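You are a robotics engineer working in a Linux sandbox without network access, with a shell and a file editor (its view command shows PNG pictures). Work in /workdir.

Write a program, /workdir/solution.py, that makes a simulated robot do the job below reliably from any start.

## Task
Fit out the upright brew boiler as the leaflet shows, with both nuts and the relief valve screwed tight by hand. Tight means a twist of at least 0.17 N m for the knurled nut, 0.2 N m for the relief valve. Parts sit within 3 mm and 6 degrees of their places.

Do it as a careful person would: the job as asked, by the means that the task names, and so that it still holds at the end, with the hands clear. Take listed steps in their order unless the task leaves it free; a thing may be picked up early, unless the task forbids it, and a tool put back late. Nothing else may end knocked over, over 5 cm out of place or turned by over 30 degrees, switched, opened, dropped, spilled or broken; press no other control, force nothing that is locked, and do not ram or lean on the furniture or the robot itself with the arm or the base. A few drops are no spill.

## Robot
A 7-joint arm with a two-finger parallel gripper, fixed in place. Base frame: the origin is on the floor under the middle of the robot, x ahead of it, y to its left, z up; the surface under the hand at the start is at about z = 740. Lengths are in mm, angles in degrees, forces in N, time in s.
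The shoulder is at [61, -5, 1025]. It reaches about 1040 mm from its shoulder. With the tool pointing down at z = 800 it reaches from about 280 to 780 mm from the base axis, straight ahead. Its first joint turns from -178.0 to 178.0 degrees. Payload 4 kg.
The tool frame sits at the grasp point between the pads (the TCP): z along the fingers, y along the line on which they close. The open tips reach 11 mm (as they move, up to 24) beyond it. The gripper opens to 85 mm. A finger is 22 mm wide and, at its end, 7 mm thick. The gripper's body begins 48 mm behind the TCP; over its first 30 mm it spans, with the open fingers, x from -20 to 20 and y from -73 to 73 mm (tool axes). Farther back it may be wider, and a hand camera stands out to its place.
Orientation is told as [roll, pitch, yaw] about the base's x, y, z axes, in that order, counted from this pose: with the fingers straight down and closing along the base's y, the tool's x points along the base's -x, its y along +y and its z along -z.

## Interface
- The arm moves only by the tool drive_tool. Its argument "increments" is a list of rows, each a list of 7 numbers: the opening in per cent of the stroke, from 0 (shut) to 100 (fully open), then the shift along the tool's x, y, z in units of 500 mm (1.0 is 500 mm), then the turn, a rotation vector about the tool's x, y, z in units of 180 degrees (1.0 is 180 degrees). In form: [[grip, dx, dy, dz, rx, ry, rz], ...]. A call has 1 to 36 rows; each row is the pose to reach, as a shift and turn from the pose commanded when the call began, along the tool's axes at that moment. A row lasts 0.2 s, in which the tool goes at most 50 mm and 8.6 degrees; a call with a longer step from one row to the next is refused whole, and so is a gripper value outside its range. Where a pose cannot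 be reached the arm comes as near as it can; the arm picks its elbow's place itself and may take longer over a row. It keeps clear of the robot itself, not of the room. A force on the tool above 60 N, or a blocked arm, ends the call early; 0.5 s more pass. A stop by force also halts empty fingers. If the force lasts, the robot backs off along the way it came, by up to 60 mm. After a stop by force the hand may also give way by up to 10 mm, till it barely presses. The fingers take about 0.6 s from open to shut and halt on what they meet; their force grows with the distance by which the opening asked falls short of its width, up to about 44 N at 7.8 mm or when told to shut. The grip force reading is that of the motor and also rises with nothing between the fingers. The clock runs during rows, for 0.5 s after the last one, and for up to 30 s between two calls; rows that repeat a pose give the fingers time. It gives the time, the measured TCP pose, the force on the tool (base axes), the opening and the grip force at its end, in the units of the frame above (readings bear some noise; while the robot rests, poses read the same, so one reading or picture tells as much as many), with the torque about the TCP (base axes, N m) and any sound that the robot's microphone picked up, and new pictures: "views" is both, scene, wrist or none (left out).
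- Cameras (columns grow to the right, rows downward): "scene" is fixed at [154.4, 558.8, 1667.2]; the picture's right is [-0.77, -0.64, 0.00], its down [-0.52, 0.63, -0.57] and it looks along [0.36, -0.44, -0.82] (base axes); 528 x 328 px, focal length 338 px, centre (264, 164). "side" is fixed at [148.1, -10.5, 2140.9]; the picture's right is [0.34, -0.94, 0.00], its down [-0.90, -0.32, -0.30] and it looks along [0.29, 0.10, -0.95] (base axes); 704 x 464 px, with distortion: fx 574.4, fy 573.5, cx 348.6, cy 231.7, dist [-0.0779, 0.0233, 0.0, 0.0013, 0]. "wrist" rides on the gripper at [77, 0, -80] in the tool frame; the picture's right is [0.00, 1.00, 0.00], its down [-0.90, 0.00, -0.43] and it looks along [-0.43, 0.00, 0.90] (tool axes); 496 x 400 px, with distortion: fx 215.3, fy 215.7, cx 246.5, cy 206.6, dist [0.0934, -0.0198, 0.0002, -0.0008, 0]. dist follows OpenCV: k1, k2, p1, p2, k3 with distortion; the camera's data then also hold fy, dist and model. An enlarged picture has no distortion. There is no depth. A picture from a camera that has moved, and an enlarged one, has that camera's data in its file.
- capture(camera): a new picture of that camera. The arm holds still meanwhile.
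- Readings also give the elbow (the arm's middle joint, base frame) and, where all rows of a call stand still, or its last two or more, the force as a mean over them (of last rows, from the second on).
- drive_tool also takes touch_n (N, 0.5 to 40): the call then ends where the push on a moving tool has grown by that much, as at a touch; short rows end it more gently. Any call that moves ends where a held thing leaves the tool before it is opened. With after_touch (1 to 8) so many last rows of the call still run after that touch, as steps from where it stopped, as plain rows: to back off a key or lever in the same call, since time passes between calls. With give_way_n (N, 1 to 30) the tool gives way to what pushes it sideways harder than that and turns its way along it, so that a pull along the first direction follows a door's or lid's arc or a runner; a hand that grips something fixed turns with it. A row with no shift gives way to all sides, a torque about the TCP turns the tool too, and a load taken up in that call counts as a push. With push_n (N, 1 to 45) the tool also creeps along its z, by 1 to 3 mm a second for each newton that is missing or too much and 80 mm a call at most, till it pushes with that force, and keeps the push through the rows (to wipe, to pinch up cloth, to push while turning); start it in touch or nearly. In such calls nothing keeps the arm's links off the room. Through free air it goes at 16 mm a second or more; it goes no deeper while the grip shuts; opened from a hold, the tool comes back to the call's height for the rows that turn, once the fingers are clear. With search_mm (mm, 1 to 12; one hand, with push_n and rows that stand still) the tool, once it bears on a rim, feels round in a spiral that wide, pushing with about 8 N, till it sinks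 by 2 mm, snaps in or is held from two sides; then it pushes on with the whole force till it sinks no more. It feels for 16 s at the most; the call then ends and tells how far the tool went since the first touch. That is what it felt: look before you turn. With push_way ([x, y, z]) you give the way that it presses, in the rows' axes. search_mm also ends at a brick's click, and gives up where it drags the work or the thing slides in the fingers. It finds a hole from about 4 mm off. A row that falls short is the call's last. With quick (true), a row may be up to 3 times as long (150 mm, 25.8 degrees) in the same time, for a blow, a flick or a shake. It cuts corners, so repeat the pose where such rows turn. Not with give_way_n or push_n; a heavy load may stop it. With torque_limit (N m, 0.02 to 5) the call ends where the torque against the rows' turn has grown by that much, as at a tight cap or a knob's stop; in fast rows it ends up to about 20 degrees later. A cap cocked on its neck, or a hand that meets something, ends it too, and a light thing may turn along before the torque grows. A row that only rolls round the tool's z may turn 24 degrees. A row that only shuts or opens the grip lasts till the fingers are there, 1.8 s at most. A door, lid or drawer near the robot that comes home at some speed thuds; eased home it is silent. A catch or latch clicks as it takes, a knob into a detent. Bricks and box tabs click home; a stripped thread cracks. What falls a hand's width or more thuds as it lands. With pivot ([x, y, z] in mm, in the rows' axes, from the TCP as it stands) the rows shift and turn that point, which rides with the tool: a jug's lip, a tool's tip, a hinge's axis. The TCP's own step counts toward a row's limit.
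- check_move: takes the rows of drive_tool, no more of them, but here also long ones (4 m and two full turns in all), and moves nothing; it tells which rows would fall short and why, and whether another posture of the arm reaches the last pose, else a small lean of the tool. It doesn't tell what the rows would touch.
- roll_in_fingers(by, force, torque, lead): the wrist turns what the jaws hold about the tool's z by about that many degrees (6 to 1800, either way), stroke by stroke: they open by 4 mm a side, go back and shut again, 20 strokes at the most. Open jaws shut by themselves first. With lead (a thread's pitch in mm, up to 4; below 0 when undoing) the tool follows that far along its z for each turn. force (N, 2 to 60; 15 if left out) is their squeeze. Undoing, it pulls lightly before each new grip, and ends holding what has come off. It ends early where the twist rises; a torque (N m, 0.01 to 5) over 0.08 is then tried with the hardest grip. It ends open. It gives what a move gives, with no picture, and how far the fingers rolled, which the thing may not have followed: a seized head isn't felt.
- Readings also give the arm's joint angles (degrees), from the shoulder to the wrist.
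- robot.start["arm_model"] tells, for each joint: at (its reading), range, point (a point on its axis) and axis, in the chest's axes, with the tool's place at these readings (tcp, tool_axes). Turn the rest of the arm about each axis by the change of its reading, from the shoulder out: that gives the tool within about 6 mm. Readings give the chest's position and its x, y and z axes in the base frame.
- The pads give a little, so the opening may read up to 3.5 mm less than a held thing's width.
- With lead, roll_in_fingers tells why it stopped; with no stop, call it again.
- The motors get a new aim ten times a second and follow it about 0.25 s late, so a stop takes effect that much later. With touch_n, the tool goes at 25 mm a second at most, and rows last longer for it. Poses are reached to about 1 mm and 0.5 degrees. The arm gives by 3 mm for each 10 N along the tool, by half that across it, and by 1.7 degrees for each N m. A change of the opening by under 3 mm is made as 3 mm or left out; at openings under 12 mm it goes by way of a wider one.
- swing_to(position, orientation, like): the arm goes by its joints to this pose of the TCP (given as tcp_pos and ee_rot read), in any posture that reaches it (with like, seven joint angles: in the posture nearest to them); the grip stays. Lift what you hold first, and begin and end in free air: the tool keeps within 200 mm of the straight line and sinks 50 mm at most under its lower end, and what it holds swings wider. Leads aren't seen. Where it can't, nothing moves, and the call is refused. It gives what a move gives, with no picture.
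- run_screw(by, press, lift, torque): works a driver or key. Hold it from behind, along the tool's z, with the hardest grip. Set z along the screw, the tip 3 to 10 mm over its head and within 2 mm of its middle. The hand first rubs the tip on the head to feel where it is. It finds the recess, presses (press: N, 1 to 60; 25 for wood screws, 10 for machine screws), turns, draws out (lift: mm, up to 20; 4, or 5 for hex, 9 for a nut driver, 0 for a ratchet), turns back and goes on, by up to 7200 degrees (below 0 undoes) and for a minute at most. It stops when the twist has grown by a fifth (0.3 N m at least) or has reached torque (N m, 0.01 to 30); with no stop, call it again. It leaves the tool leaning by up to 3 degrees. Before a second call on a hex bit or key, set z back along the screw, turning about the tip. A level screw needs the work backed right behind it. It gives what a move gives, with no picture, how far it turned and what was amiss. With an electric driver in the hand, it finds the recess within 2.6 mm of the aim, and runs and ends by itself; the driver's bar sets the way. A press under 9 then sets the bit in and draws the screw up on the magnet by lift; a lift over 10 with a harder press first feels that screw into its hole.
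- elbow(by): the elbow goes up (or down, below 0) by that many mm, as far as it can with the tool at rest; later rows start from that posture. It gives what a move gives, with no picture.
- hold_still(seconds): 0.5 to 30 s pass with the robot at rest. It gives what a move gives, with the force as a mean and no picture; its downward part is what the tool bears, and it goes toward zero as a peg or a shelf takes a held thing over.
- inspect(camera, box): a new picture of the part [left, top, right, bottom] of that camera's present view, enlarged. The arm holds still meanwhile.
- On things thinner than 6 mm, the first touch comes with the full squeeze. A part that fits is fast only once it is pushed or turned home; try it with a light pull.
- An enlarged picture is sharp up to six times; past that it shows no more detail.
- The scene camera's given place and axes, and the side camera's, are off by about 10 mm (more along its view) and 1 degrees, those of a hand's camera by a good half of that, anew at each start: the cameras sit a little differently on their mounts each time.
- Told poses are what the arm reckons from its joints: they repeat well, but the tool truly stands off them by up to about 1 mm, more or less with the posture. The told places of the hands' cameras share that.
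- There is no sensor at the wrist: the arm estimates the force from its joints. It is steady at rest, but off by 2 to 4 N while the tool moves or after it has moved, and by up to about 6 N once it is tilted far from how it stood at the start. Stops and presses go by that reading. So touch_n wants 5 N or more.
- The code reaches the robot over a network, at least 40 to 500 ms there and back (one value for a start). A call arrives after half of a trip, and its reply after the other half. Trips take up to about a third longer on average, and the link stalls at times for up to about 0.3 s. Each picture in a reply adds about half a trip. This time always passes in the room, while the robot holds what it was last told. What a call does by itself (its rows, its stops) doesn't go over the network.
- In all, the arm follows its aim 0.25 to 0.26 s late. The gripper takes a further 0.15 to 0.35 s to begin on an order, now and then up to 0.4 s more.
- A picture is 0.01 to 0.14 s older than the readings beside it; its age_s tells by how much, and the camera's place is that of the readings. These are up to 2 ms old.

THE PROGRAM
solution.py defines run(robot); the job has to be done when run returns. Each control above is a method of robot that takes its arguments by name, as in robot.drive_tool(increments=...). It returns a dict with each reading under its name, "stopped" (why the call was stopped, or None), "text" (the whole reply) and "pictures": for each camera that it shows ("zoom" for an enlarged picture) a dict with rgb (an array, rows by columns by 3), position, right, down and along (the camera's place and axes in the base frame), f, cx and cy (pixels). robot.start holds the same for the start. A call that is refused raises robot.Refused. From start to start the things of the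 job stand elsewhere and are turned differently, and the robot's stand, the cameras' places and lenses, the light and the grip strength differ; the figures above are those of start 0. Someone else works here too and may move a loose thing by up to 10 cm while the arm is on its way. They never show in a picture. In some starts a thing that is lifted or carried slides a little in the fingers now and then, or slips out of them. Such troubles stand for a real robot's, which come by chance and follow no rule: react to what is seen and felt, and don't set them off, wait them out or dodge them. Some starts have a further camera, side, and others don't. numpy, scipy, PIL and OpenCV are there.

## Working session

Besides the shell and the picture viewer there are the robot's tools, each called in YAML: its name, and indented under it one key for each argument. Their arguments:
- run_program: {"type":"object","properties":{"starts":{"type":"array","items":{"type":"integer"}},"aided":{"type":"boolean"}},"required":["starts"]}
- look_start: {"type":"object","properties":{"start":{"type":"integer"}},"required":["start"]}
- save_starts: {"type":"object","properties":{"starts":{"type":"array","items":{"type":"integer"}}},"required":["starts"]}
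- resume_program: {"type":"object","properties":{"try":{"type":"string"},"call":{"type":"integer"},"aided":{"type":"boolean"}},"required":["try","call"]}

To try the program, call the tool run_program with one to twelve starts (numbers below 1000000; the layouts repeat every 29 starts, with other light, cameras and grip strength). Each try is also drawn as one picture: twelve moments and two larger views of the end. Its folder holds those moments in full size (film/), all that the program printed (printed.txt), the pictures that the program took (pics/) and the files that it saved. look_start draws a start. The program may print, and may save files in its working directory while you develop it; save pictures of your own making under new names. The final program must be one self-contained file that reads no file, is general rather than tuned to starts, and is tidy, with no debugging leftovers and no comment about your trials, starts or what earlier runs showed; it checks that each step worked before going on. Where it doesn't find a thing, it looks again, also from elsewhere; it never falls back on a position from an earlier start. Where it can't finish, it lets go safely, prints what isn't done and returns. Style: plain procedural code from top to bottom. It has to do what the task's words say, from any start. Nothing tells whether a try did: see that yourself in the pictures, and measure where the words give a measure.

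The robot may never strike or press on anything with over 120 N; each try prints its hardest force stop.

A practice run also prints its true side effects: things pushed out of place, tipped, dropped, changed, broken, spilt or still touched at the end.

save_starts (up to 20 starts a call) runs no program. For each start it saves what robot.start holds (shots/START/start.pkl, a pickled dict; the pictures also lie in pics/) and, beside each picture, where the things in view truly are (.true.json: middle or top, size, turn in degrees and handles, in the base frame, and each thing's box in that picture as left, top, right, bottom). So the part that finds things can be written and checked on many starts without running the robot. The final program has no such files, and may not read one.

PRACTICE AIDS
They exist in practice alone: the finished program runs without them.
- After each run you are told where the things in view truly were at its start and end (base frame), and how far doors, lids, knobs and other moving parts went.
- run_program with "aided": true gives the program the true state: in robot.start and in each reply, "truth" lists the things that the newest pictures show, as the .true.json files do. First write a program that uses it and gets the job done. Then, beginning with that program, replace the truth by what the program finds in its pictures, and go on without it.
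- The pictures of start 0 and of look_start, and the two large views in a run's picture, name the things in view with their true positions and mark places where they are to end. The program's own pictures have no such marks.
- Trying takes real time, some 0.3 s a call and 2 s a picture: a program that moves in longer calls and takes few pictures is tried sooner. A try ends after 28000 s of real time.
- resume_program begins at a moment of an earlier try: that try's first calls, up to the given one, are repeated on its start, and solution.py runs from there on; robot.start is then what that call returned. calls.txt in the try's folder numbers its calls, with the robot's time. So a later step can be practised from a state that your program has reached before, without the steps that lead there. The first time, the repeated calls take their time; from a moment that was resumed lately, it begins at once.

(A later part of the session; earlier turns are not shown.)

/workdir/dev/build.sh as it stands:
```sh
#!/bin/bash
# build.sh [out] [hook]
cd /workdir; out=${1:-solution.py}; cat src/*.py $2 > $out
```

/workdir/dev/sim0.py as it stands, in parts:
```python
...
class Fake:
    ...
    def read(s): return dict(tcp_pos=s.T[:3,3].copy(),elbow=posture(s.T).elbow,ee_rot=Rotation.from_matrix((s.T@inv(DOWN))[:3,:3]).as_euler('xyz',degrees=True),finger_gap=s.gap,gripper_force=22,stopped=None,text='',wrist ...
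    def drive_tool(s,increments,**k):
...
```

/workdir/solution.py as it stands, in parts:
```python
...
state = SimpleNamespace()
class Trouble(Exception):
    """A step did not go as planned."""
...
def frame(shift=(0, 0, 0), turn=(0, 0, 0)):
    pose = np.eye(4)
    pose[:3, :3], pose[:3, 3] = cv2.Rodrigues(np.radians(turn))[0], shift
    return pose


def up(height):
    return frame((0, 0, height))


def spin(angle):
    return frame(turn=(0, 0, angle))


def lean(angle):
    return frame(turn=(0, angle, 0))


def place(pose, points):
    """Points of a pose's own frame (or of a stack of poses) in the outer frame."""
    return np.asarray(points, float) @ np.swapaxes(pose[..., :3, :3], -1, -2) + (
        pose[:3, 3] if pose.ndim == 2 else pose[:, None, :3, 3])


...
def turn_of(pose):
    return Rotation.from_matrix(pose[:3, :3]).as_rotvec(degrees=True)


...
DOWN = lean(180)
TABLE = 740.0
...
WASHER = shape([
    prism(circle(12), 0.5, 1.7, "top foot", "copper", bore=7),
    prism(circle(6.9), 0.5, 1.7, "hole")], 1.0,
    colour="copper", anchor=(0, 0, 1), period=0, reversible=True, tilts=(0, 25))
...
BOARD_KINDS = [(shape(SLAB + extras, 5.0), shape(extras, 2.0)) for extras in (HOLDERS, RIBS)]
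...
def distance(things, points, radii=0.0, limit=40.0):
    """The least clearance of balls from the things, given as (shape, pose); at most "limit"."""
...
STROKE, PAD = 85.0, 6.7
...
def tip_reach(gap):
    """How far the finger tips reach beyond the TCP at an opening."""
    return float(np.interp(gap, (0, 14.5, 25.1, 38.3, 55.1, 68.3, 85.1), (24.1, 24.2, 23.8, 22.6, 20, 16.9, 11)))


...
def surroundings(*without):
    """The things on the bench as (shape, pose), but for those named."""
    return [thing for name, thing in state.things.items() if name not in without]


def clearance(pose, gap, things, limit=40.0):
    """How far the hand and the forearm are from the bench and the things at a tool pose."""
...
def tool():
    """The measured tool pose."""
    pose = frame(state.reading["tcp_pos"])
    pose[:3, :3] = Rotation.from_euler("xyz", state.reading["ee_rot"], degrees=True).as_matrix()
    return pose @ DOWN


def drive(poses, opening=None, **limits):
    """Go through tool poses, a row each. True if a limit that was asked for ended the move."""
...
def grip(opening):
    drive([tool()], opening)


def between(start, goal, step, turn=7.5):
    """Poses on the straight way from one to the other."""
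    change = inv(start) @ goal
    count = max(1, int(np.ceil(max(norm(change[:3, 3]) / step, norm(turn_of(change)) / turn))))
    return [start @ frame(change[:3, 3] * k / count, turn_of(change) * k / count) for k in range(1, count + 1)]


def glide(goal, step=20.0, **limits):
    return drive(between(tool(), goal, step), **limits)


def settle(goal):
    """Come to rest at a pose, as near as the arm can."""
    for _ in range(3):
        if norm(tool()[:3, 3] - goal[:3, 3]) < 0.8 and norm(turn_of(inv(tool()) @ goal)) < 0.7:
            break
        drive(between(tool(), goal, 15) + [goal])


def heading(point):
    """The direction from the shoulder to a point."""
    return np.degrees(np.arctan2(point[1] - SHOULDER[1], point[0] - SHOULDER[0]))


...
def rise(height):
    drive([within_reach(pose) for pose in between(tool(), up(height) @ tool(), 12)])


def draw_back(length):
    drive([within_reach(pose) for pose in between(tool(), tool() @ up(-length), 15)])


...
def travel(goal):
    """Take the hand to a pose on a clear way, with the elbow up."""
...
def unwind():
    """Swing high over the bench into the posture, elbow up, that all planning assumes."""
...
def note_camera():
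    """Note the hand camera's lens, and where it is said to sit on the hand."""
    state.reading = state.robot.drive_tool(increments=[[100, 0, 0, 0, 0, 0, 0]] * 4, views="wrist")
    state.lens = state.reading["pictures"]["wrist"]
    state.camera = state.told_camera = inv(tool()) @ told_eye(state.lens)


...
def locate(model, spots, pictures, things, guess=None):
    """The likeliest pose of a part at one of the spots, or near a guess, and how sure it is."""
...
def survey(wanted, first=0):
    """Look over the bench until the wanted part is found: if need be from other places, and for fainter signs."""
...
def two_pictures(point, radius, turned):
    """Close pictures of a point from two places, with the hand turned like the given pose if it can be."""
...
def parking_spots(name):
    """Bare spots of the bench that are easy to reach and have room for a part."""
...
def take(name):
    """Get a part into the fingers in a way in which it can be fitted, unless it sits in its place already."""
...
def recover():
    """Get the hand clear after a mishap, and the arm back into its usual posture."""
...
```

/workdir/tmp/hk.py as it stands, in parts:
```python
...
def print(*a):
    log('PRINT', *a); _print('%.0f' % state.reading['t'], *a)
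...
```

```bash
cd /workdir; cat > dev/e9.py <<'EOF'

GUARD = 1300
def _run(robot):
    vars(state).update(robot=robot, reading=robot.start, calibrated=False, cast=None, opening=STROKE, held=None,
                       load=None, width=0, parking=None, things={}, fitted={}, tried=[], misses=0, caught=set())
    unwind(); note_camera()
    name = 'copper washer'; survey(name); take(name)
    spot = parking_spots(name)[0]
    g = frame(spot + (0, 0, 30), (0, 0, heading(spot) + 270)) @ DOWN
    travel(g); state.held = None; grip(40); draw_back(50)
    state.things[name] = WASHER, frame((*spot[:2], TABLE))
    def raw(p, o, **k):
        steps = [inv(tool()) @ q for q in p]
        state.opening = o; state.reading = state.robot.drive_tool(increments=[[100 * o / STROKE, *(s[:3, 3] / 500).tolist(), *(turn_of(s) / 180).tolist()] for s in steps], **k)
    rng = np.random.default_rng(int(abs(state.camera[0, 3]) * 1e4))
    cases = [(th, c, close, press) for th in (7, 15, 27) for c in (9, 10.2, 11.4) for close, press in ((21, 1), (22.3, 1), (21, 3.5), (22.3, 3.5))]
    rng.shuffle(cases)
    for th, corner, close, press in cases:
        try:
            side = rng.choice((-1, 1)); yaw = rng.choice((100, 260))
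            p = place(state.things[name][1], (0, 0, 1)); pics = two_pictures(p, 12, spin(heading(p) + yaw) @ DOWN)
            pose, sure = locate(WASHER, [p], pics, surroundings(name), state.things[name][1])
            if sure < 0.3: raise Trouble('lost')
            state.things[name] = WASHER, pose
            c = pose[:3, 3]; grip(31)
            goal = frame(c + (0, 0, 1.1), (0, 0, heading(c) + yaw)) @ DOWN @ lean(th * side)
            sg = np.sign(goal[2, 0]); goal = goal @ frame((sg * corner, 0, -tip_reach(24)))
            keep = state.things.pop(name); travel(goal @ up(-26)); state.things[name] = keep
            settle(goal @ up(-18))
            if drive(between(tool(), goal, 2) + between(goal, up(-7) @ goal, 2), touch_n=8): glide(up(-press) @ tool()); how = 'T'
            else: how = '-'
            eff = -sg * place(inv(tool()), (*c[:2], place(tool(), (-sg * 11, 0, tip_reach(24)))[2]))[0]
            z1, f0 = tool()[2, 3] - goal[2, 3], state.reading['force'][2]
            raw([tool()], close)
            g1, z2 = state.reading['finger_gap'], tool()[2, 3] - goal[2, 3]
            ok = 0
            if g1 > 22.5 and z2 - z1 < 1.5:
                b = tool(); raw([up(3 * k) @ b for k in range(1, 5)], close); b = tool()
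                raw([frame((0, y, 0)) @ b for y in (0, 30, 0, -30, 0, 30, 0, -30, 0, 20, 0, -20, 0, 0, 0, 0, 0, 0, 0, 0)], close)
                tr = [x['centre'] for x in state.robot.capture(camera='wrist')['truth'] if 'washer' in x['name']]
                ok = 2 if tr and tr[0][2] > 746 else 1
                raw(between(tool(), up(2) @ goal, 6), close)
            print('R', th, corner, close, press, how, 'eff %.1f z %.1f dz %.1f f %.1f gap %.1f %.1f' % (eff, z1, z2 - z1, f0, g1, state.reading['finger_gap']), 'ok', ok)
            raw([tool()], 33); rise(30)
        except Trouble as e:
            print(th, e); recover(); survey(name)
EOF
cat dev/hook_log.py dev/e9.py > tmp/hk.py; dev/build.sh solution.py tmp/hk.py
```

```text
(no output)
```

run_program:
  starts: [63,6,4,3]
  aided: true

```text
start 63: the program ran to its end; ended at 1246 s after 662 calls; force stops 0; side effects: none; picture: runs/034_start63/film.png
truly, at the start (base frame, mm): upright brew boiler middle [704.0, 129.0, 816.0], turned 78.0 degrees; flange gasket middle [643.0, 377.0, 757.0], turned -93.0 degrees; coiled heating element middle [520.0, -122.0, 790.0], turned 171.0 degrees; thermostat probe middle [759.0, -59.0, 787.0], turned -65.0 degrees; copper washer middle [636.0, 293.0, 757.0], turned -93.0 degrees; knurled nut middle [638.0, 516.0, 746.0], turned -104.0 degrees; knurled nut middle [594.0, 309.0, 754.0], turned -83.0 degrees; relief valve middle [577.0, -19.0, 752.0], turned 28.0 degrees; kitting board middle [738.0, -123.0, 790.0], turned -65.0 degrees
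truly, at the end (base frame, mm): upright brew boiler middle [704.0, 129.0, 816.0], turned 78.0 degrees; flange gasket middle [643.0, 377.0, 757.0], turned -93.0 degrees; coiled heating element middle [520.0, -122.0, 790.0], turned 171.0 degrees; thermostat probe middle [759.0, -59.0, 787.0], turned -65.0 degrees; copper washer middle [548.0, 157.0, 741.0], turned -74.0 degrees; knurled nut middle [638.0, 516.0, 746.0], turned -104.0 degrees; knurled nut middle [594.0, 309.0, 754.0], turned -83.0 degrees; relief valve middle [577.0, -19.0, 752.0], turned 28.0 degrees; kitting board middle [597.0, 335.0, 748.0], turned -93.0 degrees; kitting board middle [738.0, -123.0, 790.0], turned -65.0 degrees; leaflet middle [1003.0, 127.0, 873.0], turned -89.0 degrees
R 15 10.2 21 3.5 T eff 9.6 z -2.2 dz 1.7 f 6.7 gap 20.8 20.8 ok 0
164 R 15 9 21 3.5 T eff 9.5 z -2.2 dz 0.4 f 8.8 gap 23.6 23.6 ok 2
191 R 27 10.2 21 3.5 T eff 10.6 z -2.4 dz 0.5 f 8.6 gap 23.6 23.6 ok 2
219 R 27 10.2 22.3 1 T eff 10.4 z -1.7 dz 0.3 f 2.2 gap 23.6 23.6 ok 2
256 R 15 10.2 21 1 T eff 10.4 z -2.4 dz 0.2 f 3.2 gap 23.6 23.6 ok 2
284 R 7 9 21 1 T eff 9.0 z -2.4 dz 0.6 f 3.4 gap 23.6 23.6 ok 2
309 R 7 10.2 22.3 1 - eff 9.9 z -2.7 dz 0.7 f 9.2 gap 23.6 23.6 ok 1
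337 R 27 10.2 21 1 T eff 10.3 z -2.1 dz 0.3 f 3.2 gap 23.6 23.6 ok 2
370 R 7 11.4 22.3 3.5 - eff 11.4 z -3.0 dz 0.5 f 7.0 gap 23.6 23.6 ok 2
409 R 27 9 22.3 3.5 T eff 9.2 z -1.1 dz -0.1 f 6.8 gap 23.2 22.8 ok 2
436 R 7 11.4 22.3 1 T eff 11.9 z -2.5 dz -0.1 f 3.5 gap 23.6 23.6 ok 2
465 R 7 10.2 21 3.5 T eff 9.7 z -2.5 dz 0.3 f 7.1 gap 23.6 23.6 ok 2
501 R 7 9 22.3 3.5 T eff 8.9 z -2.6 dz -0.1 f 7.8 gap 32.4 22.1 ok 1
532 R 7 9 22.3 1 T eff 9.2 z -2.3 dz 0.4 f 3.3 gap 23.6 23.6 ok 2
564 R 27 11.4 21 3.5 T eff 11.2 z -2.2 dz 0.1 f 5.9 gap 23.6 23.6 ok 2
602 R 7 10.2 21 1 T eff 9.9 z -2.7 dz 0.4 f 1.5 gap 23.6 23.6 ok 2
634 R 27 9 22.3 1 - eff 9.7 z -1.7 dz 0.4 f 8.6 gap 23.6 23.6 ok 2
670 R 15 9 22.3 1 T eff 9.0 z -2.3 dz 0.4 f 2.1 gap 23.6 23.6 ok 2
704 R 15 11.4 22.3 3.5 T eff 11.3 z -2.9 dz 0.5 f 8.6 gap 23.6 23.2 ok 1
736 R 27 9 21 3.5 T eff 9.2 z -1.3 dz 0.6 f 6.7 gap 23.2 23.2 ok 2
766 R 15 11.4 21 1 T eff 11.2 z -2.6 dz 0.4 f 3.3 gap 23.6 23.6 ok 2
792 R 15 11.4 22.3 1 - eff 11.2 z -3.0 dz 0.5 f 7.9 gap 23.6 23.6 ok 2
820 R 27 11.4 22.3 1 T eff 10.8 z -2.9 dz 0.5 f 3.4 gap 23.6 23.6 ok 2
856 R 15 9 21 1 T eff 9.2 z -2.0 dz 0.5 f 3.6 gap 23.2 23.2 ok 2
884 R 7 9 21 3.5 T eff 9.7 z -2.5 dz 0.2 f 8.8 gap 23.6 21.1 ok 1
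916 R 15 10.2 22.3 1 - eff 10.5 z -2.6 dz 0.1 f 7.9 gap 31.2 22.1 ok 1
951 R 7 11.4 21 1 T eff 11.5 z -2.5 dz 0.4 f 2.3 gap 23.6 23.6 ok 2
975 R 27 9 21 1 T eff 9.6 z -1.4 dz 2.1 f 1.7 gap 21.1 21.1 ok 0
1004 R 15 11.4 21 3.5 T eff 10.9 z -3.1 dz 0.6 f 8.9 gap 23.6 23.6 ok 2
1036 R 15 10.2 22.3 3.5 T eff 10.6 z -2.7 dz -0.1 f 7.9 gap 32.4 22.1 ok 1
1071 R 7 11.4 21 3.5 - eff 10.5 z -2.8 dz 0.5 f 6.7 gap 23.6 23.6 ok 2
1105 R 7 10.2 22.3 3.5 T eff 10.5 z -2.7 dz 0.5 f 9.2 gap 23.6 23.6 ok 2
1138 R 27 10.2 22.3 3.5 T eff 10.5 z -2.3 dz 0.5 f 8.3 gap 23.6 23.6 ok 2
1166 R 27 11.4 21 1 T eff 11.5 z -2.6 dz 0.4 f 3.8 gap 23.6 23.6 ok 2
1205 R 15 9 22.3 3.5 T eff 9.2 z -2.2 dz 0.5 f 7.9 gap 23.6 23.6 ok 2
1243 R 27 11.4 22.3 3.5 - eff 11.7 z -2.6 dz 0.3 f 8.2 gap 23.6 23.6 ok 2

start 6: the program ran to its end; ended at 1042 s after 656 calls; force stops 0; side effects: none; picture: runs/034_start6/film.png
truly, at the start (base frame, mm): upright brew boiler middle [711.0, 19.0, 816.0], turned 2.0 degrees; flange gasket middle [616.0, 337.0, 757.0], turned -88.0 degrees; coiled heating element middle [541.0, 17.0, 790.0], turned 30.0 degrees; thermostat probe middle [778.0, -118.0, 787.0], turned -88.0 degrees; copper washer middle [616.0, 252.0, 757.0], turned -88.0 degrees; knurled nut middle [495.0, 295.0, 754.0], turned -177.0 degrees; knurled nut middle [609.0, 137.0, 746.0], turned -32.0 degrees; relief valve middle [737.0, -265.0, 757.0], turned 170.0 degrees; kitting board middle [574.0, 291.0, 748.0], turned -88.0 degrees
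truly, at the end (base frame, mm): upright brew boiler middle [711.0, 19.0, 816.0], turned 2.0 degrees; flange gasket middle [616.0, 337.0, 757.0], turned -88.0 degrees; coiled heating element middle [540.0, 24.0, 790.0], turned 37.0 degrees; thermostat probe middle [778.0, -118.0, 787.0], turned -88.0 degrees; copper washer middle [566.0, -129.0, 741.0], turned -88.0 degrees; knurled nut middle [495.0, 295.0, 754.0], turned -177.0 degrees; knurled nut middle [609.0, 137.0, 746.0], turned -32.0 degrees; relief valve middle [737.0, -265.0, 757.0], turned 170.0 degrees; kitting board middle [735.0, -170.0, 790.0], turned -88.0 degrees; kitting board middle [574.0, 291.0, 748.0], turned -88.0 degrees
110 R 7 9 22.3 3.5 T eff 8.7 z -1.5 dz 0.9 f 7.2 gap 23.6 23.6 ok 2
141 R 27 9 22.3 3.5 T eff 9.0 z -0.3 dz 0.4 f 7.0 gap 23.2 23.2 ok 2
171 R 7 11.4 22.3 3.5 T eff 11.3 z -1.7 dz 0.5 f 8.1 gap 23.6 23.6 ok 2
202 R 27 10.2 21 3.5 T eff 10.4 z -1.2 dz 0.6 f 9.0 gap 23.6 23.6 ok 2
226 R 7 9 22.3 1 T eff 8.9 z -1.3 dz 0.5 f 2.8 gap 23.6 23.6 ok 2
250 R 15 11.4 22.3 3.5 T eff 12.0 z -1.5 dz 0.4 f 8.1 gap 23.6 23.6 ok 2
284 R 15 9 22.3 1 T eff 8.8 z -1.0 dz 0.6 f 3.8 gap 23.2 23.2 ok 2
311 R 27 10.2 22.3 1 T eff 11.3 z -1.0 dz 0.5 f 2.9 gap 23.6 23.6 ok 2
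342 R 15 11.4 21 1 T eff 11.8 z -1.5 dz 0.5 f 3.2 gap 23.6 23.6 ok 2
371 R 15 10.2 22.3 1 T eff 10.9 z -1.2 dz 0.5 f 3.9 gap 23.6 23.6 ok 2
394 R 7 10.2 22.3 3.5 T eff 10.5 z -1.4 dz 0.1 f 8.3 gap 31.6 23.6 ok 1
424 R 7 10.2 21 1 T eff 10.5 z -1.3 dz 0.5 f 3.3 gap 23.6 23.6 ok 2
448 R 7 9 21 1 T eff 8.8 z -1.3 dz 0.7 f 2.5 gap 23.6 23.6 ok 2
471 R 7 10.2 21 3.5 T eff 10.5 z -1.3 dz 0.5 f 8.8 gap 23.6 23.6 ok 2
494 R 15 11.4 21 3.5 T eff 12.1 z -1.6 dz 0.7 f 8.8 gap 23.6 23.6 ok 2
517 R 7 9 21 3.5 T eff 9.0 z -1.0 dz 0.3 f 8.1 gap 23.6 23.6 ok 2
550 R 27 11.4 22.3 1 T eff 12.1 z -1.5 dz 0.3 f 4.0 gap 23.6 23.6 ok 2
574 R 15 9 21 3.5 T eff 8.9 z -1.2 dz 0.6 f 8.9 gap 23.6 23.6 ok 2
597 R 7 10.2 22.3 1 T eff 10.3 z -1.2 dz 0.5 f 2.7 gap 23.6 23.6 ok 2
627 R 7 11.4 22.3 1 T eff 11.3 z -1.6 dz 0.5 f 1.8 gap 23.6 23.6 ok 2
655 R 15 10.2 21 3.5 T eff 9.9 z -1.5 dz 0.6 f 8.0 gap 23.6 23.6 ok 2
681 R 15 10.2 21 1 T eff 10.0 z -1.3 dz 0.4 f 2.8 gap 23.6 23.6 ok 2
705 R 7 11.4 21 3.5 T eff 11.6 z -1.6 dz 0.5 f 7.6 gap 23.6 23.6 ok 2
738 R 27 9 21 1 T eff 9.3 z -0.1 dz 0.1 f 3.9 gap 23.2 23.2 ok 2
763 R 15 9 22.3 3.5 T eff 9.3 z -1.0 dz 0.4 f 7.5 gap 23.6 23.6 ok 2
788 R 27 10.2 21 1 T eff 10.6 z -1.2 dz 0.6 f 2.1 gap 23.6 23.6 ok 2
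812 R 27 11.4 21 1 T eff 12.1 z -1.7 dz 0.5 f 3.8 gap 23.6 23.6 ok 2
836 R 27 9 22.3 1 T eff 9.4 z -0.5 dz 0.5 f 4.0 gap 23.6 23.6 ok 2
867 R 7 11.4 21 1 T eff 11.2 z -1.4 dz 0.5 f 3.3 gap 23.6 23.6 ok 2
894 R 27 11.4 22.3 3.5 T eff 11.3 z -1.5 dz 0.6 f 6.2 gap 23.6 22.4 ok 1
925 R 27 11.4 21 3.5 T eff 11.4 z -1.6 dz 0.5 f 8.2 gap 23.6 23.6 ok 2
962 R 27 10.2 22.3 3.5 T eff 10.5 z -1.1 dz -0.1 f 8.4 gap 32.0 22.4 ok 1
981 R 27 9 21 3.5 T eff 10.0 z -0.6 dz 2.7 f 6.1 gap 20.4 20.4 ok 0
997 R 15 9 21 1 T eff 9.1 z -0.9 dz 2.2 f 3.0 gap 20.8 20.8 ok 0
1013 R 15 10.2 22.3 3.5 T eff 10.0 z -1.2 dz 2.2 f 8.5 gap 20.4 20.4 ok 0
1039 R 15 11.4 22.3 1 T eff 10.8 z -1.3 dz 0.5 f 3.4 gap 22.0 22.0 ok 0

start 4: the program ran to its end; ended at 1026 s after 670 calls; force stops 0; side effects: none; picture: runs/034_start4/film.png
truly, at the start (base frame, mm): upright brew boiler middle [549.0, 161.0, 816.0], turned 33.0 degrees; flange gasket middle [674.0, 466.0, 757.0], turned -105.0 degrees; coiled heating element middle [614.0, -46.0, 798.0], turned -47.0 degrees; thermostat probe middle [663.0, -86.0, 787.0], turned -124.0 degrees; copper washer middle [649.0, 384.0, 757.0], turned -105.0 degrees; knurled nut middle [600.0, 392.0, 754.0], turned -60.0 degrees; knurled nut middle [438.0, 327.0, 746.0], turned -27.0 degrees; relief valve middle [513.0, -52.0, 759.0], turned 53.0 degrees
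truly, at the end (base frame, mm): upright brew boiler middle [549.0, 161.0, 816.0], turned 33.0 degrees; flange gasket middle [674.0, 466.0, 757.0], turned -105.0 degrees; coiled heating element middle [700.0, -58.0, 765.0], turned 66.0 degrees; thermostat probe middle [666.0, -83.0, 787.0], turned -123.0 degrees; copper washer middle [517.0, -195.0, 741.0], turned -135.0 degrees; knurled nut middle [600.0, 392.0, 754.0], turned -60.0 degrees; knurled nut middle [438.0, 327.0, 746.0], turned -27.0 degrees; relief valve middle [514.0, -52.0, 759.0], turned 55.0 degrees; kitting board middle [601.0, -101.0, 790.0], turned -123.0 degrees; brass elbow middle [861.0, -286.0, 752.0], turned 154.0 degrees; brass elbow middle [861.0, -335.0, 752.0], turned -160.0 degrees; parts bin middle [910.0, -310.0, 770.0], turned -90.0 degrees; brass elbow middle [910.0, -335.0, 752.0], turned 56.0 degrees
111 R 27 9 21 1 T eff 10.1 z -0.8 dz 0.7 f 0.4 gap 20.3 20.3 ok 0
141 R 27 9 22.3 1 T eff 8.8 z -0.9 dz 0.6 f 1.7 gap 22.9 22.0 ok 1
168 R 27 10.2 21 3.5 T eff 10.9 z -1.3 dz 0.7 f 8.4 gap 17.1 17.1 ok 0
190 R 7 11.4 21 1 T eff 10.3 z -1.6 dz 0.7 f 2.6 gap 23.5 23.5 ok 2
214 R 15 9 21 1 T eff 9.0 z -0.9 dz 0.5 f 3.4 gap 23.5 23.5 ok 2
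245 R 7 11.4 21 3.5 T eff 11.2 z -1.5 dz 0.6 f 7.0 gap 23.5 23.5 ok 2
277 R 15 11.4 22.3 3.5 T eff 11.4 z -1.6 dz 0.4 f 6.4 gap 23.5 22.0 ok 1
310 R 7 9 22.3 3.5 T eff 8.8 z -1.0 dz 0.4 f 7.6 gap 23.5 23.5 ok 1
337 R 27 11.4 22.3 3.5 T eff 11.5 z -1.3 dz 0.3 f 8.9 gap 23.5 23.5 ok 2
367 R 15 10.2 21 1 T eff 10.1 z -1.2 dz 0.5 f 2.9 gap 23.5 23.5 ok 2
391 R 7 11.4 22.3 1 T eff 11.5 z -1.4 dz -0.2 f 2.7 gap 32.5 23.5 ok 1
414 R 15 10.2 22.3 3.5 T eff 10.5 z -1.2 dz 0.5 f 7.6 gap 23.5 23.5 ok 2
445 R 27 10.2 22.3 1 T eff 10.0 z -0.8 dz 0.5 f 2.6 gap 23.5 22.0 ok 1
476 R 7 10.2 22.3 1 T eff 10.4 z -1.2 dz 0.5 f 4.0 gap 23.5 23.5 ok 2
505 R 27 10.2 22.3 3.5 T eff 10.8 z -1.2 dz 0.5 f 7.3 gap 23.5 23.5 ok 2
535 R 27 11.4 21 1 T eff 10.8 z -1.6 dz 0.5 f 2.6 gap 23.5 23.5 ok 2
557 R 15 9 21 3.5 T eff 9.3 z -0.6 dz 0.4 f 8.1 gap 23.5 23.5 ok 2
573 R 27 9 22.3 3.5 T eff 6.9 z 13.9 dz 0.2 f 0.9 gap 22.0 22.0 ok 0
605 R 7 9 22.3 1 T eff 8.6 z -1.1 dz 0.4 f 3.4 gap 23.5 23.5 ok 2
628 R 7 10.2 22.3 3.5 T eff 10.2 z -1.0 dz 0.4 f 9.1 gap 24.4 22.9 ok 1
650 R 27 9 21 3.5 T eff 9.5 z -0.7 dz 0.4 f 6.8 gap 23.5 23.5 ok 2
673 R 7 9 21 3.5 T eff 8.8 z -1.2 dz 0.6 f 7.6 gap 23.5 23.5 ok 2
696 R 7 10.2 21 1 T eff 10.5 z -1.1 dz 0.5 f 4.1 gap 23.5 23.5 ok 2
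720 R 15 11.4 22.3 1 T eff 11.4 z -1.4 dz 0.6 f 3.5 gap 23.5 23.5 ok 2
751 R 27 10.2 21 1 T eff 10.9 z -0.9 dz 0.8 f 4.4 gap 23.5 23.5 ok 2
773 R 15 11.4 21 3.5 T eff 11.6 z -1.3 dz 0.4 f 8.4 gap 23.5 23.5 ok 2
798 R 15 10.2 22.3 1 T eff 10.2 z -1.0 dz 0.5 f 3.0 gap 23.5 23.5 ok 2
821 R 7 11.4 22.3 3.5 T eff 10.9 z -1.5 dz 0.5 f 7.8 gap 23.5 23.5 ok 2
850 R 15 9 22.3 3.5 T eff 8.6 z -1.0 dz 0.5 f 8.0 gap 23.5 23.5 ok 2
882 R 15 9 22.3 1 T eff 9.7 z -1.0 dz 0.8 f 3.2 gap 23.5 22.9 ok 1
906 R 15 11.4 21 1 T eff 11.2 z -1.7 dz 0.7 f 1.5 gap 23.5 23.5 ok 2
928 R 7 10.2 21 3.5 T eff 10.3 z -1.1 dz 0.5 f 7.5 gap 23.5 23.5 ok 2
955 R 27 11.4 22.3 1 T eff 6.8 z 11.0 dz -0.5 f 3.0 gap 22.3 22.3 ok 0
978 R 15 10.2 21 3.5 T eff 9.9 z -1.2 dz 0.4 f 7.2 gap 23.5 23.5 ok 2
1001 R 27 11.4 21 3.5 T eff 11.3 z -1.7 dz 0.4 f 6.5 gap 23.5 23.5 ok 2
1024 R 7 9 21 1 T eff 8.7 z -1.2 dz 0.5 f 2.3 gap 23.5 23.5 ok 2

start 3: the program ran to its end; ended at 1048 s after 690 calls; force stops 0; side effects: none; picture: runs/034_start3/film.png
truly, at the start (base frame, mm): upright brew boiler middle [536.0, 217.0, 816.0], turned -2.0 degrees; flange gasket middle [658.0, 469.0, 757.0], turned -97.0 degrees; coiled heating element middle [634.0, 13.0, 790.0], turned -26.0 degrees; thermostat probe middle [645.0, -66.0, 787.0], turned -93.0 degrees; copper washer middle [645.0, 385.0, 757.0], turned -97.0 degrees; knurled nut middle [438.0, 354.0, 746.0], turned 63.0 degrees; knurled nut middle [591.0, 370.0, 754.0], turned -15.0 degrees; relief valve middle [559.0, -109.0, 760.0], turned -45.0 degrees
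truly, at the end (base frame, mm): upright brew boiler middle [536.0, 217.0, 816.0], turned -2.0 degrees; flange gasket middle [658.0, 469.0, 757.0], turned -97.0 degrees; coiled heating element middle [634.0, 13.0, 790.0], turned -26.0 degrees; thermostat probe middle [645.0, -66.0, 787.0], turned -93.0 degrees; copper washer middle [446.0, -278.0, 741.0], turned -126.0 degrees; knurled nut middle [438.0, 354.0, 746.0], turned 63.0 degrees; knurled nut middle [591.0, 370.0, 754.0], turned -15.0 degrees; relief valve middle [559.0, -109.0, 760.0], turned -45.0 degrees; kitting board middle [598.0, -114.0, 790.0], turned -93.0 degrees; brass elbow middle [861.0, -286.0, 752.0], turned 154.0 degrees; brass elbow middle [861.0, -335.0, 752.0], turned -160.0 degrees
 11.4 22.3 1 T eff 11.1 z -2.0 dz 0.5 f 3.9 gap 23.7 23.7 ok 2
140 R 7 11.4 22.3 3.5 T eff 10.6 z -1.8 dz 0.4 f 9.1 gap 23.7 22.4 ok 1
162 R 15 11.4 22.3 1 T eff 11.6 z -1.7 dz 0.5 f 4.7 gap 23.7 23.7 ok 2
187 R 27 10.2 21 1 T eff 10.7 z -1.3 dz 0.4 f 5.6 gap 23.7 23.7 ok 2
218 R 15 9 22.3 1 T eff 9.4 z -1.2 dz 0.5 f 3.8 gap 23.7 23.7 ok 2
247 R 7 11.4 21 3.5 T eff 10.5 z -1.8 dz 0.6 f 10.1 gap 23.7 23.7 ok 2
270 R 7 9 22.3 1 T eff 8.6 z -1.4 dz 0.4 f 4.5 gap 23.7 23.7 ok 2
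296 R 15 11.4 21 3.5 T eff 11.3 z -1.6 dz 0.5 f 8.3 gap 23.7 23.7 ok 2
320 R 7 9 21 1 T eff 9.3 z -1.6 dz 0.5 f 5.1 gap 23.7 23.7 ok 2
349 R 15 10.2 21 3.5 T eff 10.1 z -1.4 dz 0.6 f 10.5 gap 23.7 23.7 ok 2
381 R 27 9 22.3 3.5 T eff 9.7 z -0.4 dz 0.1 f 7.4 gap 23.1 23.1 ok 2
410 R 7 10.2 22.3 3.5 T eff 10.1 z -1.6 dz -0.3 f 10.0 gap 32.0 23.7 ok 1
432 R 27 9 22.3 1 T eff 9.9 z -0.6 dz 0.5 f 3.6 gap 23.7 23.7 ok 2
454 R 27 9 21 3.5 T eff 9.6 z -0.3 dz 0.3 f 10.0 gap 23.1 23.1 ok 2
478 R 15 9 21 1 T eff 8.1 z -1.2 dz 0.6 f 3.6 gap 23.1 23.1 ok 2
508 R 15 10.2 21 1 T eff 10.1 z -1.5 dz 0.5 f 4.2 gap 23.7 23.7 ok 2
536 R 7 9 21 3.5 T eff 8.8 z -1.6 dz 0.6 f 9.4 gap 23.7 23.7 ok 2
558 R 7 11.4 21 1 T eff 11.7 z -1.6 dz 0.3 f 4.8 gap 23.7 23.7 ok 2
584 R 27 10.2 22.3 3.5 T eff 10.7 z -1.4 dz 0.4 f 7.6 gap 23.7 23.7 ok 2
614 R 27 11.4 21 1 T eff 11.6 z -1.7 dz 0.3 f 3.6 gap 23.7 23.7 ok 2
639 R 15 11.4 22.3 3.5 T eff 11.3 z -2.0 dz -0.2 f 9.8 gap 32.8 23.1 ok 1
668 R 15 10.2 22.3 1 T eff 10.4 z -1.3 dz 0.5 f 4.1 gap 23.7 23.7 ok 2
691 R 27 11.4 22.3 1 T eff 11.6 z -1.6 dz 0.5 f 4.0 gap 23.1 23.7 ok 2
714 R 15 9 22.3 3.5 T eff 10.0 z -1.2 dz -0.1 f 9.9 gap 32.0 23.7 ok 1
736 R 7 9 22.3 3.5 T eff 9.4 z -1.5 dz 0.5 f 10.6 gap 23.7 23.7 ok 2
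765 R 15 9 21 3.5 T eff 8.4 z -1.0 dz 0.3 f 10.6 gap 23.1 23.1 ok 2
795 R 15 10.2 22.3 3.5 T eff 10.1 z -1.3 dz 0.4 f 11.0 gap 24.4 23.7 ok 1
822 R 27 10.2 21 3.5 T eff 9.8 z -1.2 dz 0.5 f 10.7 gap 23.7 23.7 ok 2
853 R 27 10.2 22.3 1 T eff 10.1 z -1.3 dz 0.5 f 4.6 gap 23.7 23.7 ok 2
875 R 27 11.4 21 3.5 T eff 11.8 z -1.9 dz 0.8 f 6.1 gap 23.7 23.7 ok 2
901 R 27 9 21 1 T eff 9.1 z -0.7 dz 0.5 f 2.9 gap 23.1 22.8 ok 2
930 R 27 11.4 22.3 3.5 T eff 11.8 z -2.0 dz 0.8 f 8.1 gap 23.1 23.7 ok 2
963 R 7 10.2 22.3 1 T eff 9.6 z -1.7 dz 0.4 f 3.5 gap 23.7 23.7 ok 2
986 R 7 10.2 21 1 T eff 9.7 z -1.6 dz 0.5 f 3.5 gap 23.7 23.7 ok 2
1015 R 15 11.4 21 1 T eff 11.4 z -1.6 dz 0.4 f 3.9 gap 23.7 23.7 ok 2
1046 R 7 10.2 21 3.5 T eff 10.2 z -1.6 dz 0.6 f 7.2 gap 23.7 23.7 ok 2
```

```bash
cd /workdir; python3 - <<'EOF'
s=open('dev/e9.py').read()
s=s.replace("spot = parking_spots(name)[0]","""board = [w for n, (m, w) in state.things.items() if m is BOARD_KINDS[1][0]][0]
    cands = [place(board, (x, y, 8)) for x in (-40, -10, 20, 45) for y in (-55, -35)]
    others = [t for n, t in state.things.items() if not n.startswith('board')]
    spot = max(cands, key=lambda p: distance(others, [p + (0, 0, 10)], 0, 200))""")
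s=s.replace("frame((*spot[:2], TABLE))","frame((*spot[:2], TABLE + 8))").replace("tr[0][2] > 746","tr[0][2] > 754")
s=s.replace("for th in (7, 15, 27) for c in (9, 10.2, 11.4) for close, press in ((21, 1), (22.3, 1), (21, 3.5), (22.3, 3.5))]","for th in (4, 8, 15) for c in (9, 10.2, 11.4, 12.6) for close, press in ((21, 0), (21, 1.5))]")
s=s.replace("keep = state.things.pop(name);","if min(clearance(goal @ up(-3), 31, surroundings(name)), 1) < 1: print('skip'); continue\n            keep = state.things.pop(name);")
open('dev/e10.py','w').write(s)
EOF
cat dev/hook_log.py dev/e10.py > tmp/hk.py; dev/build.sh solution.py tmp/hk.py
```

```text
(no output)
```

run_program:
  starts: [63,6,4,3]
  aided: true

```text
start 63: the program ran to its end; ended at 750 s after 405 calls; force stops 1, the hardest at 60 N; side effects: none; picture: runs/035_start63/film.png
truly, at the start (base frame, mm): upright brew boiler middle [704.0, 129.0, 816.0], turned 78.0 degrees; flange gasket middle [643.0, 377.0, 757.0], turned -93.0 degrees; coiled heating element middle [520.0, -122.0, 790.0], turned 171.0 degrees; thermostat probe middle [759.0, -59.0, 787.0], turned -65.0 degrees; copper washer middle [636.0, 293.0, 757.0], turned -93.0 degrees; knurled nut middle [638.0, 516.0, 746.0], turned -104.0 degrees; knurled nut middle [594.0, 309.0, 754.0], turned -83.0 degrees; relief valve middle [577.0, -19.0, 752.0], turned 28.0 degrees; kitting board middle [738.0, -123.0, 790.0], turned -65.0 degrees
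truly, at the end (base frame, mm): upright brew boiler middle [704.0, 129.0, 816.0], turned 78.0 degrees; flange gasket middle [652.0, 380.0, 757.0], turned -95.0 degrees; coiled heating element middle [520.0, -122.0, 790.0], turned 171.0 degrees; thermostat probe middle [759.0, -59.0, 787.0], turned -65.0 degrees; copper washer middle [546.0, 361.0, 749.0], turned -34.0 degrees; knurled nut middle [638.0, 516.0, 746.0], turned -104.0 degrees; knurled nut middle [600.0, 314.0, 754.0], turned -86.0 degrees; relief valve middle [577.0, -19.0, 752.0], turned 28.0 degrees; kitting board middle [605.0, 339.0, 748.0], turned -95.0 degrees
129 R 8 10.2 21 1.5 - eff 10.4 z -3.0 dz 0.9 f 7.8 gap 23.6 21.1 ok 1
154 R 15 9 21 0 - eff 9.3 z -2.6 dz 2.5 f 8.2 gap 21.1 21.1 ok 0
174 R 4 12.6 21 0 - eff 12.3 z -3.2 dz 2.0 f 7.6 gap 20.8 20.8 ok 0
192 R 4 10.2 21 1.5 - eff 10.8 z -3.1 dz 2.2 f 8.3 gap 22.1 22.1 ok 0
212 R 4 10.2 21 0 - eff 10.1 z -3.2 dz 2.9 f 7.6 gap 20.8 20.8 ok 0
238 R 4 9 21 1.5 - eff 8.6 z -3.0 dz 2.0 f 6.8 gap 21.6 21.6 ok 0
270 R 8 11.4 21 0 T eff 10.1 z -3.0 dz 0.2 f 1.8 gap 23.6 23.6 ok 2
294 R 4 9 21 0 - eff 8.7 z -3.0 dz 1.9 f 7.1 gap 21.1 21.1 ok 0
331 R 8 12.6 21 0 T eff 12.8 z -3.2 dz 0.7 f 0.3 gap 23.2 21.1 ok 1
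358 R 8 10.2 21 0 T eff 10.7 z -2.9 dz 2.7 f 1.0 gap 21.6 21.6 ok 0
387 R 8 12.6 21 1.5 - eff 12.4 z -3.2 dz 0.5 f 8.8 gap 23.6 21.1 ok 1
418 R 8 11.4 21 1.5 - eff 11.3 z -3.1 dz 0.7 f 7.2 gap 23.6 20.4 ok 1
444 R 15 12.6 21 1.5 - eff 12.6 z -3.3 dz 0.5 f 6.7 gap 23.6 21.1 ok 1
475 R 15 11.4 21 1.5 T eff 11.3 z -3.3 dz 0.6 f 5.8 gap 23.6 20.8 ok 1
502 R 15 10.2 21 1.5 T eff 10.4 z -2.4 dz 0.1 f 3.1 gap 23.6 23.6 ok 2
533 R 15 10.2 21 0 T eff 10.4 z -2.8 dz 0.3 f -0.2 gap 23.6 23.6 ok 2
561 R 15 9 21 1.5 T eff 9.5 z -2.3 dz 0.4 f 4.0 gap 23.2 23.2 ok 2
580 R 4 12.6 21 1.5 T eff 12.3 z -3.1 dz 2.2 f 5.0 gap 21.6 21.6 ok 0
603 R 4 11.4 21 0 T eff 10.9 z -3.0 dz 2.3 f 1.3 gap 21.1 21.1 ok 0
626 R 4 11.4 21 1.5 - eff 11.4 z -3.1 dz 2.2 f 6.2 gap 21.6 21.6 ok 0
655 R 15 12.6 21 0 - eff 12.1 z -3.3 dz 0.4 f 6.3 gap 23.6 23.6 ok 2
688 R 8 9 21 0 - eff 8.9 z -3.0 dz 0.9 f 5.8 gap 23.2 20.8 ok 1
717 R 15 11.4 21 0 - eff 11.2 z -3.3 dz 0.6 f 7.0 gap 23.6 23.6 ok 2
747 R 8 9 21 1.5 - eff 9.3 z -3.0 dz 0.6 f 6.2 gap 23.6 23.6 ok 2

start 6: the program ran to its end; ended at 654 s after 424 calls; force stops 0; side effects: none; picture: runs/035_start6/film.png
truly, at the start (base frame, mm): upright brew boiler middle [711.0, 19.0, 816.0], turned 2.0 degrees; flange gasket middle [616.0, 337.0, 757.0], turned -88.0 degrees; coiled heating element middle [541.0, 17.0, 790.0], turned 30.0 degrees; thermostat probe middle [778.0, -118.0, 787.0], turned -88.0 degrees; copper washer middle [616.0, 252.0, 757.0], turned -88.0 degrees; knurled nut middle [495.0, 295.0, 754.0], turned -177.0 degrees; knurled nut middle [609.0, 137.0, 746.0], turned -32.0 degrees; relief valve middle [737.0, -265.0, 757.0], turned 170.0 degrees; kitting board middle [574.0, 291.0, 748.0], turned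 -88.0 degrees
truly, at the end (base frame, mm): upright brew boiler middle [711.0, 19.0, 816.0], turned 2.0 degrees; flange gasket middle [619.0, 340.0, 757.0], turned -88.0 degrees; coiled heating element middle [541.0, 17.0, 790.0], turned 30.0 degrees; thermostat probe middle [778.0, -118.0, 787.0], turned -88.0 degrees; copper washer middle [555.0, 251.0, 749.0], turned -85.0 degrees; knurled nut middle [497.0, 297.0, 754.0], turned -177.0 degrees; knurled nut middle [609.0, 137.0, 746.0], turned -32.0 degrees; relief valve middle [737.0, -265.0, 757.0], turned 170.0 degrees; kitting board middle [577.0, 293.0, 748.0], turned -88.0 degrees; leaflet middle [977.0, 142.0, 873.0], turned -99.0 degrees
107 R 8 12.6 21 0 T eff 12.6 z -1.5 dz 0.5 f 2.5 gap 23.2 21.2 ok 1
124 R 15 11.4 21 0 T eff 10.7 z -1.8 dz 2.9 f 0.8 gap 20.8 20.8 ok 0
151 R 15 9 21 0 T eff 9.2 z -1.0 dz 0.5 f 0.3 gap 23.6 23.6 ok 2
182 R 8 9 21 0 T eff 8.8 z -1.2 dz 0.8 f 1.0 gap 23.6 23.6 ok 2
214 R 15 12.6 21 0 T eff 12.9 z -1.9 dz 0.5 f 0.4 gap 23.6 23.6 ok 2
236 R 4 12.6 21 1.5 T eff 12.2 z -1.7 dz 2.3 f 4.8 gap 20.0 20.0 ok 0
262 R 15 12.6 21 1.5 T eff 12.8 z -1.9 dz 0.5 f 4.5 gap 23.6 23.6 ok 2
286 R 8 10.2 21 0 T eff 9.5 z -1.3 dz 0.5 f 0.5 gap 23.6 23.6 ok 2
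302 R 4 12.6 21 0 T eff 13.6 z -1.4 dz 1.8 f 0.6 gap 21.2 21.2 ok 0
326 R 15 9 21 1.5 T eff 9.2 z -1.0 dz 0.5 f 4.0 gap 23.6 23.6 ok 2
358 R 15 10.2 21 1.5 T eff 10.6 z -1.4 dz 0.5 f 4.0 gap 23.6 23.6 ok 2
375 R 4 11.4 21 1.5 T eff 11.2 z -1.5 dz 2.2 f 5.1 gap 20.8 20.8 ok 0
406 R 8 12.6 21 1.5 T eff 12.8 z -1.7 dz 0.3 f 3.6 gap 23.6 23.6 ok 2
422 R 4 11.4 21 0 T eff 11.6 z -1.3 dz 2.2 f 1.5 gap 21.2 21.2 ok 0
453 R 15 10.2 21 0 T eff 10.1 z -1.3 dz 0.8 f 0.3 gap 23.6 23.6 ok 2
483 R 8 11.4 21 1.5 T eff 11.6 z -1.6 dz 0.5 f 3.2 gap 23.6 23.6 ok 2
506 R 8 11.4 21 0 T eff 10.9 z -1.5 dz 0.5 f 0.5 gap 23.6 23.6 ok 2
522 R 4 10.2 21 0 T eff 9.6 z -1.5 dz 2.2 f 1.2 gap 21.6 21.6 ok 0
546 R 4 9 21 0 T eff 8.2 z -1.4 dz 2.0 f 0.8 gap 21.2 21.2 ok 0
562 R 4 9 21 1.5 T eff 8.7 z -1.5 dz 3.0 f 4.6 gap 15.2 15.2 ok 0
587 R 8 9 21 1.5 T eff 9.6 z -1.2 dz 0.5 f 2.7 gap 23.6 23.6 ok 2
603 R 4 10.2 21 1.5 T eff 9.9 z -1.4 dz 2.0 f 4.3 gap 21.2 21.2 ok 0
626 R 15 11.4 21 1.5 - eff 10.8 z -1.7 dz 0.6 f 8.2 gap 23.6 23.6 ok 2
651 R 8 10.2 21 1.5 T eff 10.2 z -1.3 dz 0.4 f 3.4 gap 23.6 23.6 ok 2

start 4: the program ran to its end; ended at 581 s after 374 calls; force stops 0; side effects: none; picture: runs/035_start4/film.png
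truly, at the start (base frame, mm): upright brew boiler middle [549.0, 161.0, 816.0], turned 33.0 degrees; flange gasket middle [674.0, 466.0, 757.0], turned -105.0 degrees; coiled heating element middle [614.0, -46.0, 798.0], turned -47.0 degrees; thermostat probe middle [663.0, -86.0, 787.0], turned -124.0 degrees; copper washer middle [649.0, 384.0, 757.0], turned -105.0 degrees; knurled nut middle [600.0, 392.0, 754.0], turned -60.0 degrees; knurled nut middle [438.0, 327.0, 746.0], turned -27.0 degrees; relief valve middle [513.0, -52.0, 759.0], turned 53.0 degrees
truly, at the end (base frame, mm): upright brew boiler middle [549.0, 161.0, 816.0], turned 33.0 degrees; flange gasket middle [681.0, 466.0, 757.0], turned -108.0 degrees; coiled heating element middle [614.0, -46.0, 798.0], turned -47.0 degrees; thermostat probe middle [663.0, -86.0, 787.0], turned -124.0 degrees; copper washer middle [600.0, 442.0, 749.0], turned -66.0 degrees; knurled nut middle [604.0, 396.0, 754.0], turned -63.0 degrees; knurled nut middle [438.0, 327.0, 746.0], turned -27.0 degrees; relief valve middle [513.0, -52.0, 759.0], turned 53.0 degrees; kitting board middle [626.0, 437.0, 748.0], turned -108.0 degrees; leaflet middle [872.0, 193.0, 873.0], turned -98.0 degrees
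106 R 15 12.6 21 1.5 T eff 12.4 z -1.9 dz 2.3 f 4.1 gap 21.5 21.5 ok 0
123 R 8 10.2 21 0 T eff 10.0 z -1.2 dz 2.5 f 1.2 gap 20.3 20.3 ok 0
141 R 15 12.6 21 0 - eff 12.2 z -1.9 dz 2.5 f 7.6 gap 20.9 20.9 ok 0
158 R 8 10.2 21 1.5 T eff 10.2 z -1.2 dz 2.6 f 3.4 gap 21.2 21.2 ok 0
178 R 15 10.2 21 0 T eff 10.5 z -1.0 dz 2.3 f 0.0 gap 21.5 21.5 ok 0
201 R 8 9 21 1.5 T eff 8.7 z -1.0 dz 2.4 f 1.9 gap 21.2 21.2 ok 0
219 R 4 10.2 21 0 T eff 9.8 z -1.0 dz 2.0 f 1.3 gap 21.2 21.2 ok 0
241 R 15 11.4 21 1.5 - eff 11.9 z -1.4 dz 0.3 f 6.8 gap 23.5 22.0 ok 1
259 R 15 9 21 0 T eff 9.2 z -0.9 dz 1.9 f 2.0 gap 21.5 21.5 ok 0
286 R 15 10.2 21 1.5 - eff 10.3 z -1.1 dz 1.0 f 8.1 gap 23.2 20.9 ok 1
302 R 8 9 21 0 T eff 9.2 z -0.6 dz 2.0 f 1.6 gap 21.2 21.2 ok 0
321 R 15 9 21 1.5 T eff 9.3 z -1.0 dz 1.7 f 4.7 gap 21.5 21.5 ok 0
341 R 8 11.4 21 1.5 T eff 11.6 z -0.9 dz 1.9 f 2.9 gap 21.5 21.5 ok 0
363 R 15 11.4 21 0 - eff 11.7 z -1.6 dz 0.7 f 7.9 gap 23.5 21.2 ok 1
391 R 8 11.4 21 0 T eff 11.8 z -1.1 dz 0.4 f 1.3 gap 23.5 23.5 ok 2
411 R 4 12.6 21 1.5 T eff 12.7 z -1.5 dz 2.9 f 3.2 gap 20.9 20.9 ok 0
432 R 4 12.6 21 0 T eff 12.1 z -1.2 dz 2.0 f -0.3 gap 21.2 21.2 ok 0
452 R 4 9 21 0 T eff 7.9 z -1.0 dz 2.2 f 2.4 gap 20.9 20.9 ok 0
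469 R 4 11.4 21 1.5 T eff 12.0 z -1.3 dz 2.7 f 5.1 gap 21.2 21.2 ok 0
498 R 8 12.6 21 1.5 T eff 12.6 z -1.6 dz 0.6 f 3.7 gap 22.9 20.9 ok 1
522 R 4 11.4 21 0 T eff 11.4 z -1.4 dz 2.2 f 1.7 gap 20.9 20.9 ok 0
539 R 4 10.2 21 1.5 T eff 10.0 z -1.3 dz 2.2 f 3.8 gap 21.5 21.5 ok 0
556 R 4 9 21 1.5 - eff 8.2 z -1.3 dz 1.9 f 7.4 gap 22.0 22.0 ok 0
579 R 8 12.6 21 0 - eff 12.4 z -1.5 dz 0.8 f 8.2 gap 22.9 21.2 ok 1

start 3: the program ran to its end; ended at 606 s after 403 calls; force stops 0; side effects: none; picture: runs/035_start3/film.png
truly, at the start (base frame, mm): upright brew boiler middle [536.0, 217.0, 816.0], turned -2.0 degrees; flange gasket middle [658.0, 469.0, 757.0], turned -97.0 degrees; coiled heating element middle [634.0, 13.0, 790.0], turned -26.0 degrees; thermostat probe middle [645.0, -66.0, 787.0], turned -93.0 degrees; copper washer middle [645.0, 385.0, 757.0], turned -97.0 degrees; knurled nut middle [438.0, 354.0, 746.0], turned 63.0 degrees; knurled nut middle [591.0, 370.0, 754.0], turned -15.0 degrees; relief valve middle [559.0, -109.0, 760.0], turned -45.0 degrees
truly, at the end (base frame, mm): upright brew boiler middle [536.0, 217.0, 816.0], turned -2.0 degrees; flange gasket middle [663.0, 470.0, 757.0], turned -99.0 degrees; coiled heating element middle [634.0, 13.0, 790.0], turned -26.0 degrees; thermostat probe middle [645.0, -66.0, 787.0], turned -93.0 degrees; copper washer middle [562.0, 449.0, 749.0], turned -48.0 degrees; knurled nut middle [438.0, 354.0, 746.0], turned 63.0 degrees; knurled nut middle [594.0, 374.0, 754.0], turned -17.0 degrees; relief valve middle [559.0, -109.0, 760.0], turned -45.0 degrees; kitting board middle [613.0, 432.0, 748.0], turned -99.0 degrees; leaflet middle [863.0, 267.0, 873.0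], turned -95.0 degrees
99 R 4 12.6 21 1.5 - eff 12.9 z -2.2 dz 1.8 f 8.3 gap 21.2 21.2 ok 0
121 R 15 9 21 0 T eff 9.2 z -1.4 dz 0.4 f 3.0 gap 23.7 23.7 ok 2
140 R 4 9 21 0 T eff 8.5 z -1.7 dz 2.2 f 2.5 gap 21.2 21.2 ok 0
158 R 4 11.4 21 1.5 T eff 11.1 z -2.0 dz 2.5 f 5.1 gap 20.8 20.8 ok 0
184 R 8 12.6 21 0 T eff 12.6 z -2.2 dz 0.7 f 2.8 gap 23.1 23.1 ok 2
212 R 15 12.6 21 1.5 T eff 11.9 z -2.3 dz 0.6 f 5.2 gap 23.7 23.7 ok 2
233 R 8 9 21 0 - eff 9.7 z -2.0 dz 0.7 f 9.8 gap 23.7 23.7 ok 2
256 R 15 10.2 21 0 T eff 10.5 z -1.9 dz 0.5 f 2.1 gap 23.7 23.7 ok 2
282 R 15 11.4 21 0 T eff 11.5 z -2.1 dz 0.5 f 2.2 gap 23.7 23.7 ok 2
304 R 8 9 21 1.5 T eff 9.7 z -1.5 dz 0.5 f 5.4 gap 23.7 23.7 ok 2
318 R 4 11.4 21 0 T eff 10.6 z -1.9 dz 2.1 f 2.4 gap 21.2 21.2 ok 0
344 R 8 10.2 21 1.5 T eff 10.8 z -2.0 dz 0.7 f 5.1 gap 23.7 23.7 ok 2
361 R 4 10.2 21 0 - eff 10.5 z -2.1 dz 1.8 f 9.8 gap 21.6 21.6 ok 0
378 R 4 9 21 1.5 T eff 8.6 z -1.9 dz 2.0 f 4.9 gap 21.6 21.6 ok 0
401 R 8 11.4 21 1.5 T eff 11.6 z -2.1 dz 0.7 f 4.8 gap 23.7 23.7 ok 2
424 R 8 10.2 21 0 T eff 10.0 z -1.8 dz 0.3 f 2.3 gap 23.7 23.7 ok 2
448 R 15 10.2 21 1.5 T eff 10.6 z -1.7 dz 0.4 f 4.8 gap 23.7 23.7 ok 2
473 R 8 12.6 21 1.5 - eff 13.0 z -2.3 dz 0.7 f 9.2 gap 23.7 23.7 ok 2
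496 R 15 9 21 1.5 T eff 8.8 z -1.6 dz 0.7 f 5.3 gap 23.1 23.1 ok 2
523 R 8 11.4 21 0 T eff 11.3 z -1.9 dz 0.5 f 2.7 gap 23.7 23.7 ok 2
547 R 15 12.6 21 0 - eff 12.4 z -2.5 dz 0.5 f 7.8 gap 23.7 23.7 ok 2
569 R 15 11.4 21 1.5 T eff 10.9 z -2.1 dz 0.9 f 4.3 gap 23.7 23.7 ok 2
583 R 4 10.2 21 1.5 - eff 9.8 z -1.9 dz 2.2 f 8.3 gap 21.2 21.2 ok 0
603 R 4 12.6 21 0 T eff 12.5 z -2.0 dz 2.3 f 1.4 gap 21.2 21.2 ok 0
```

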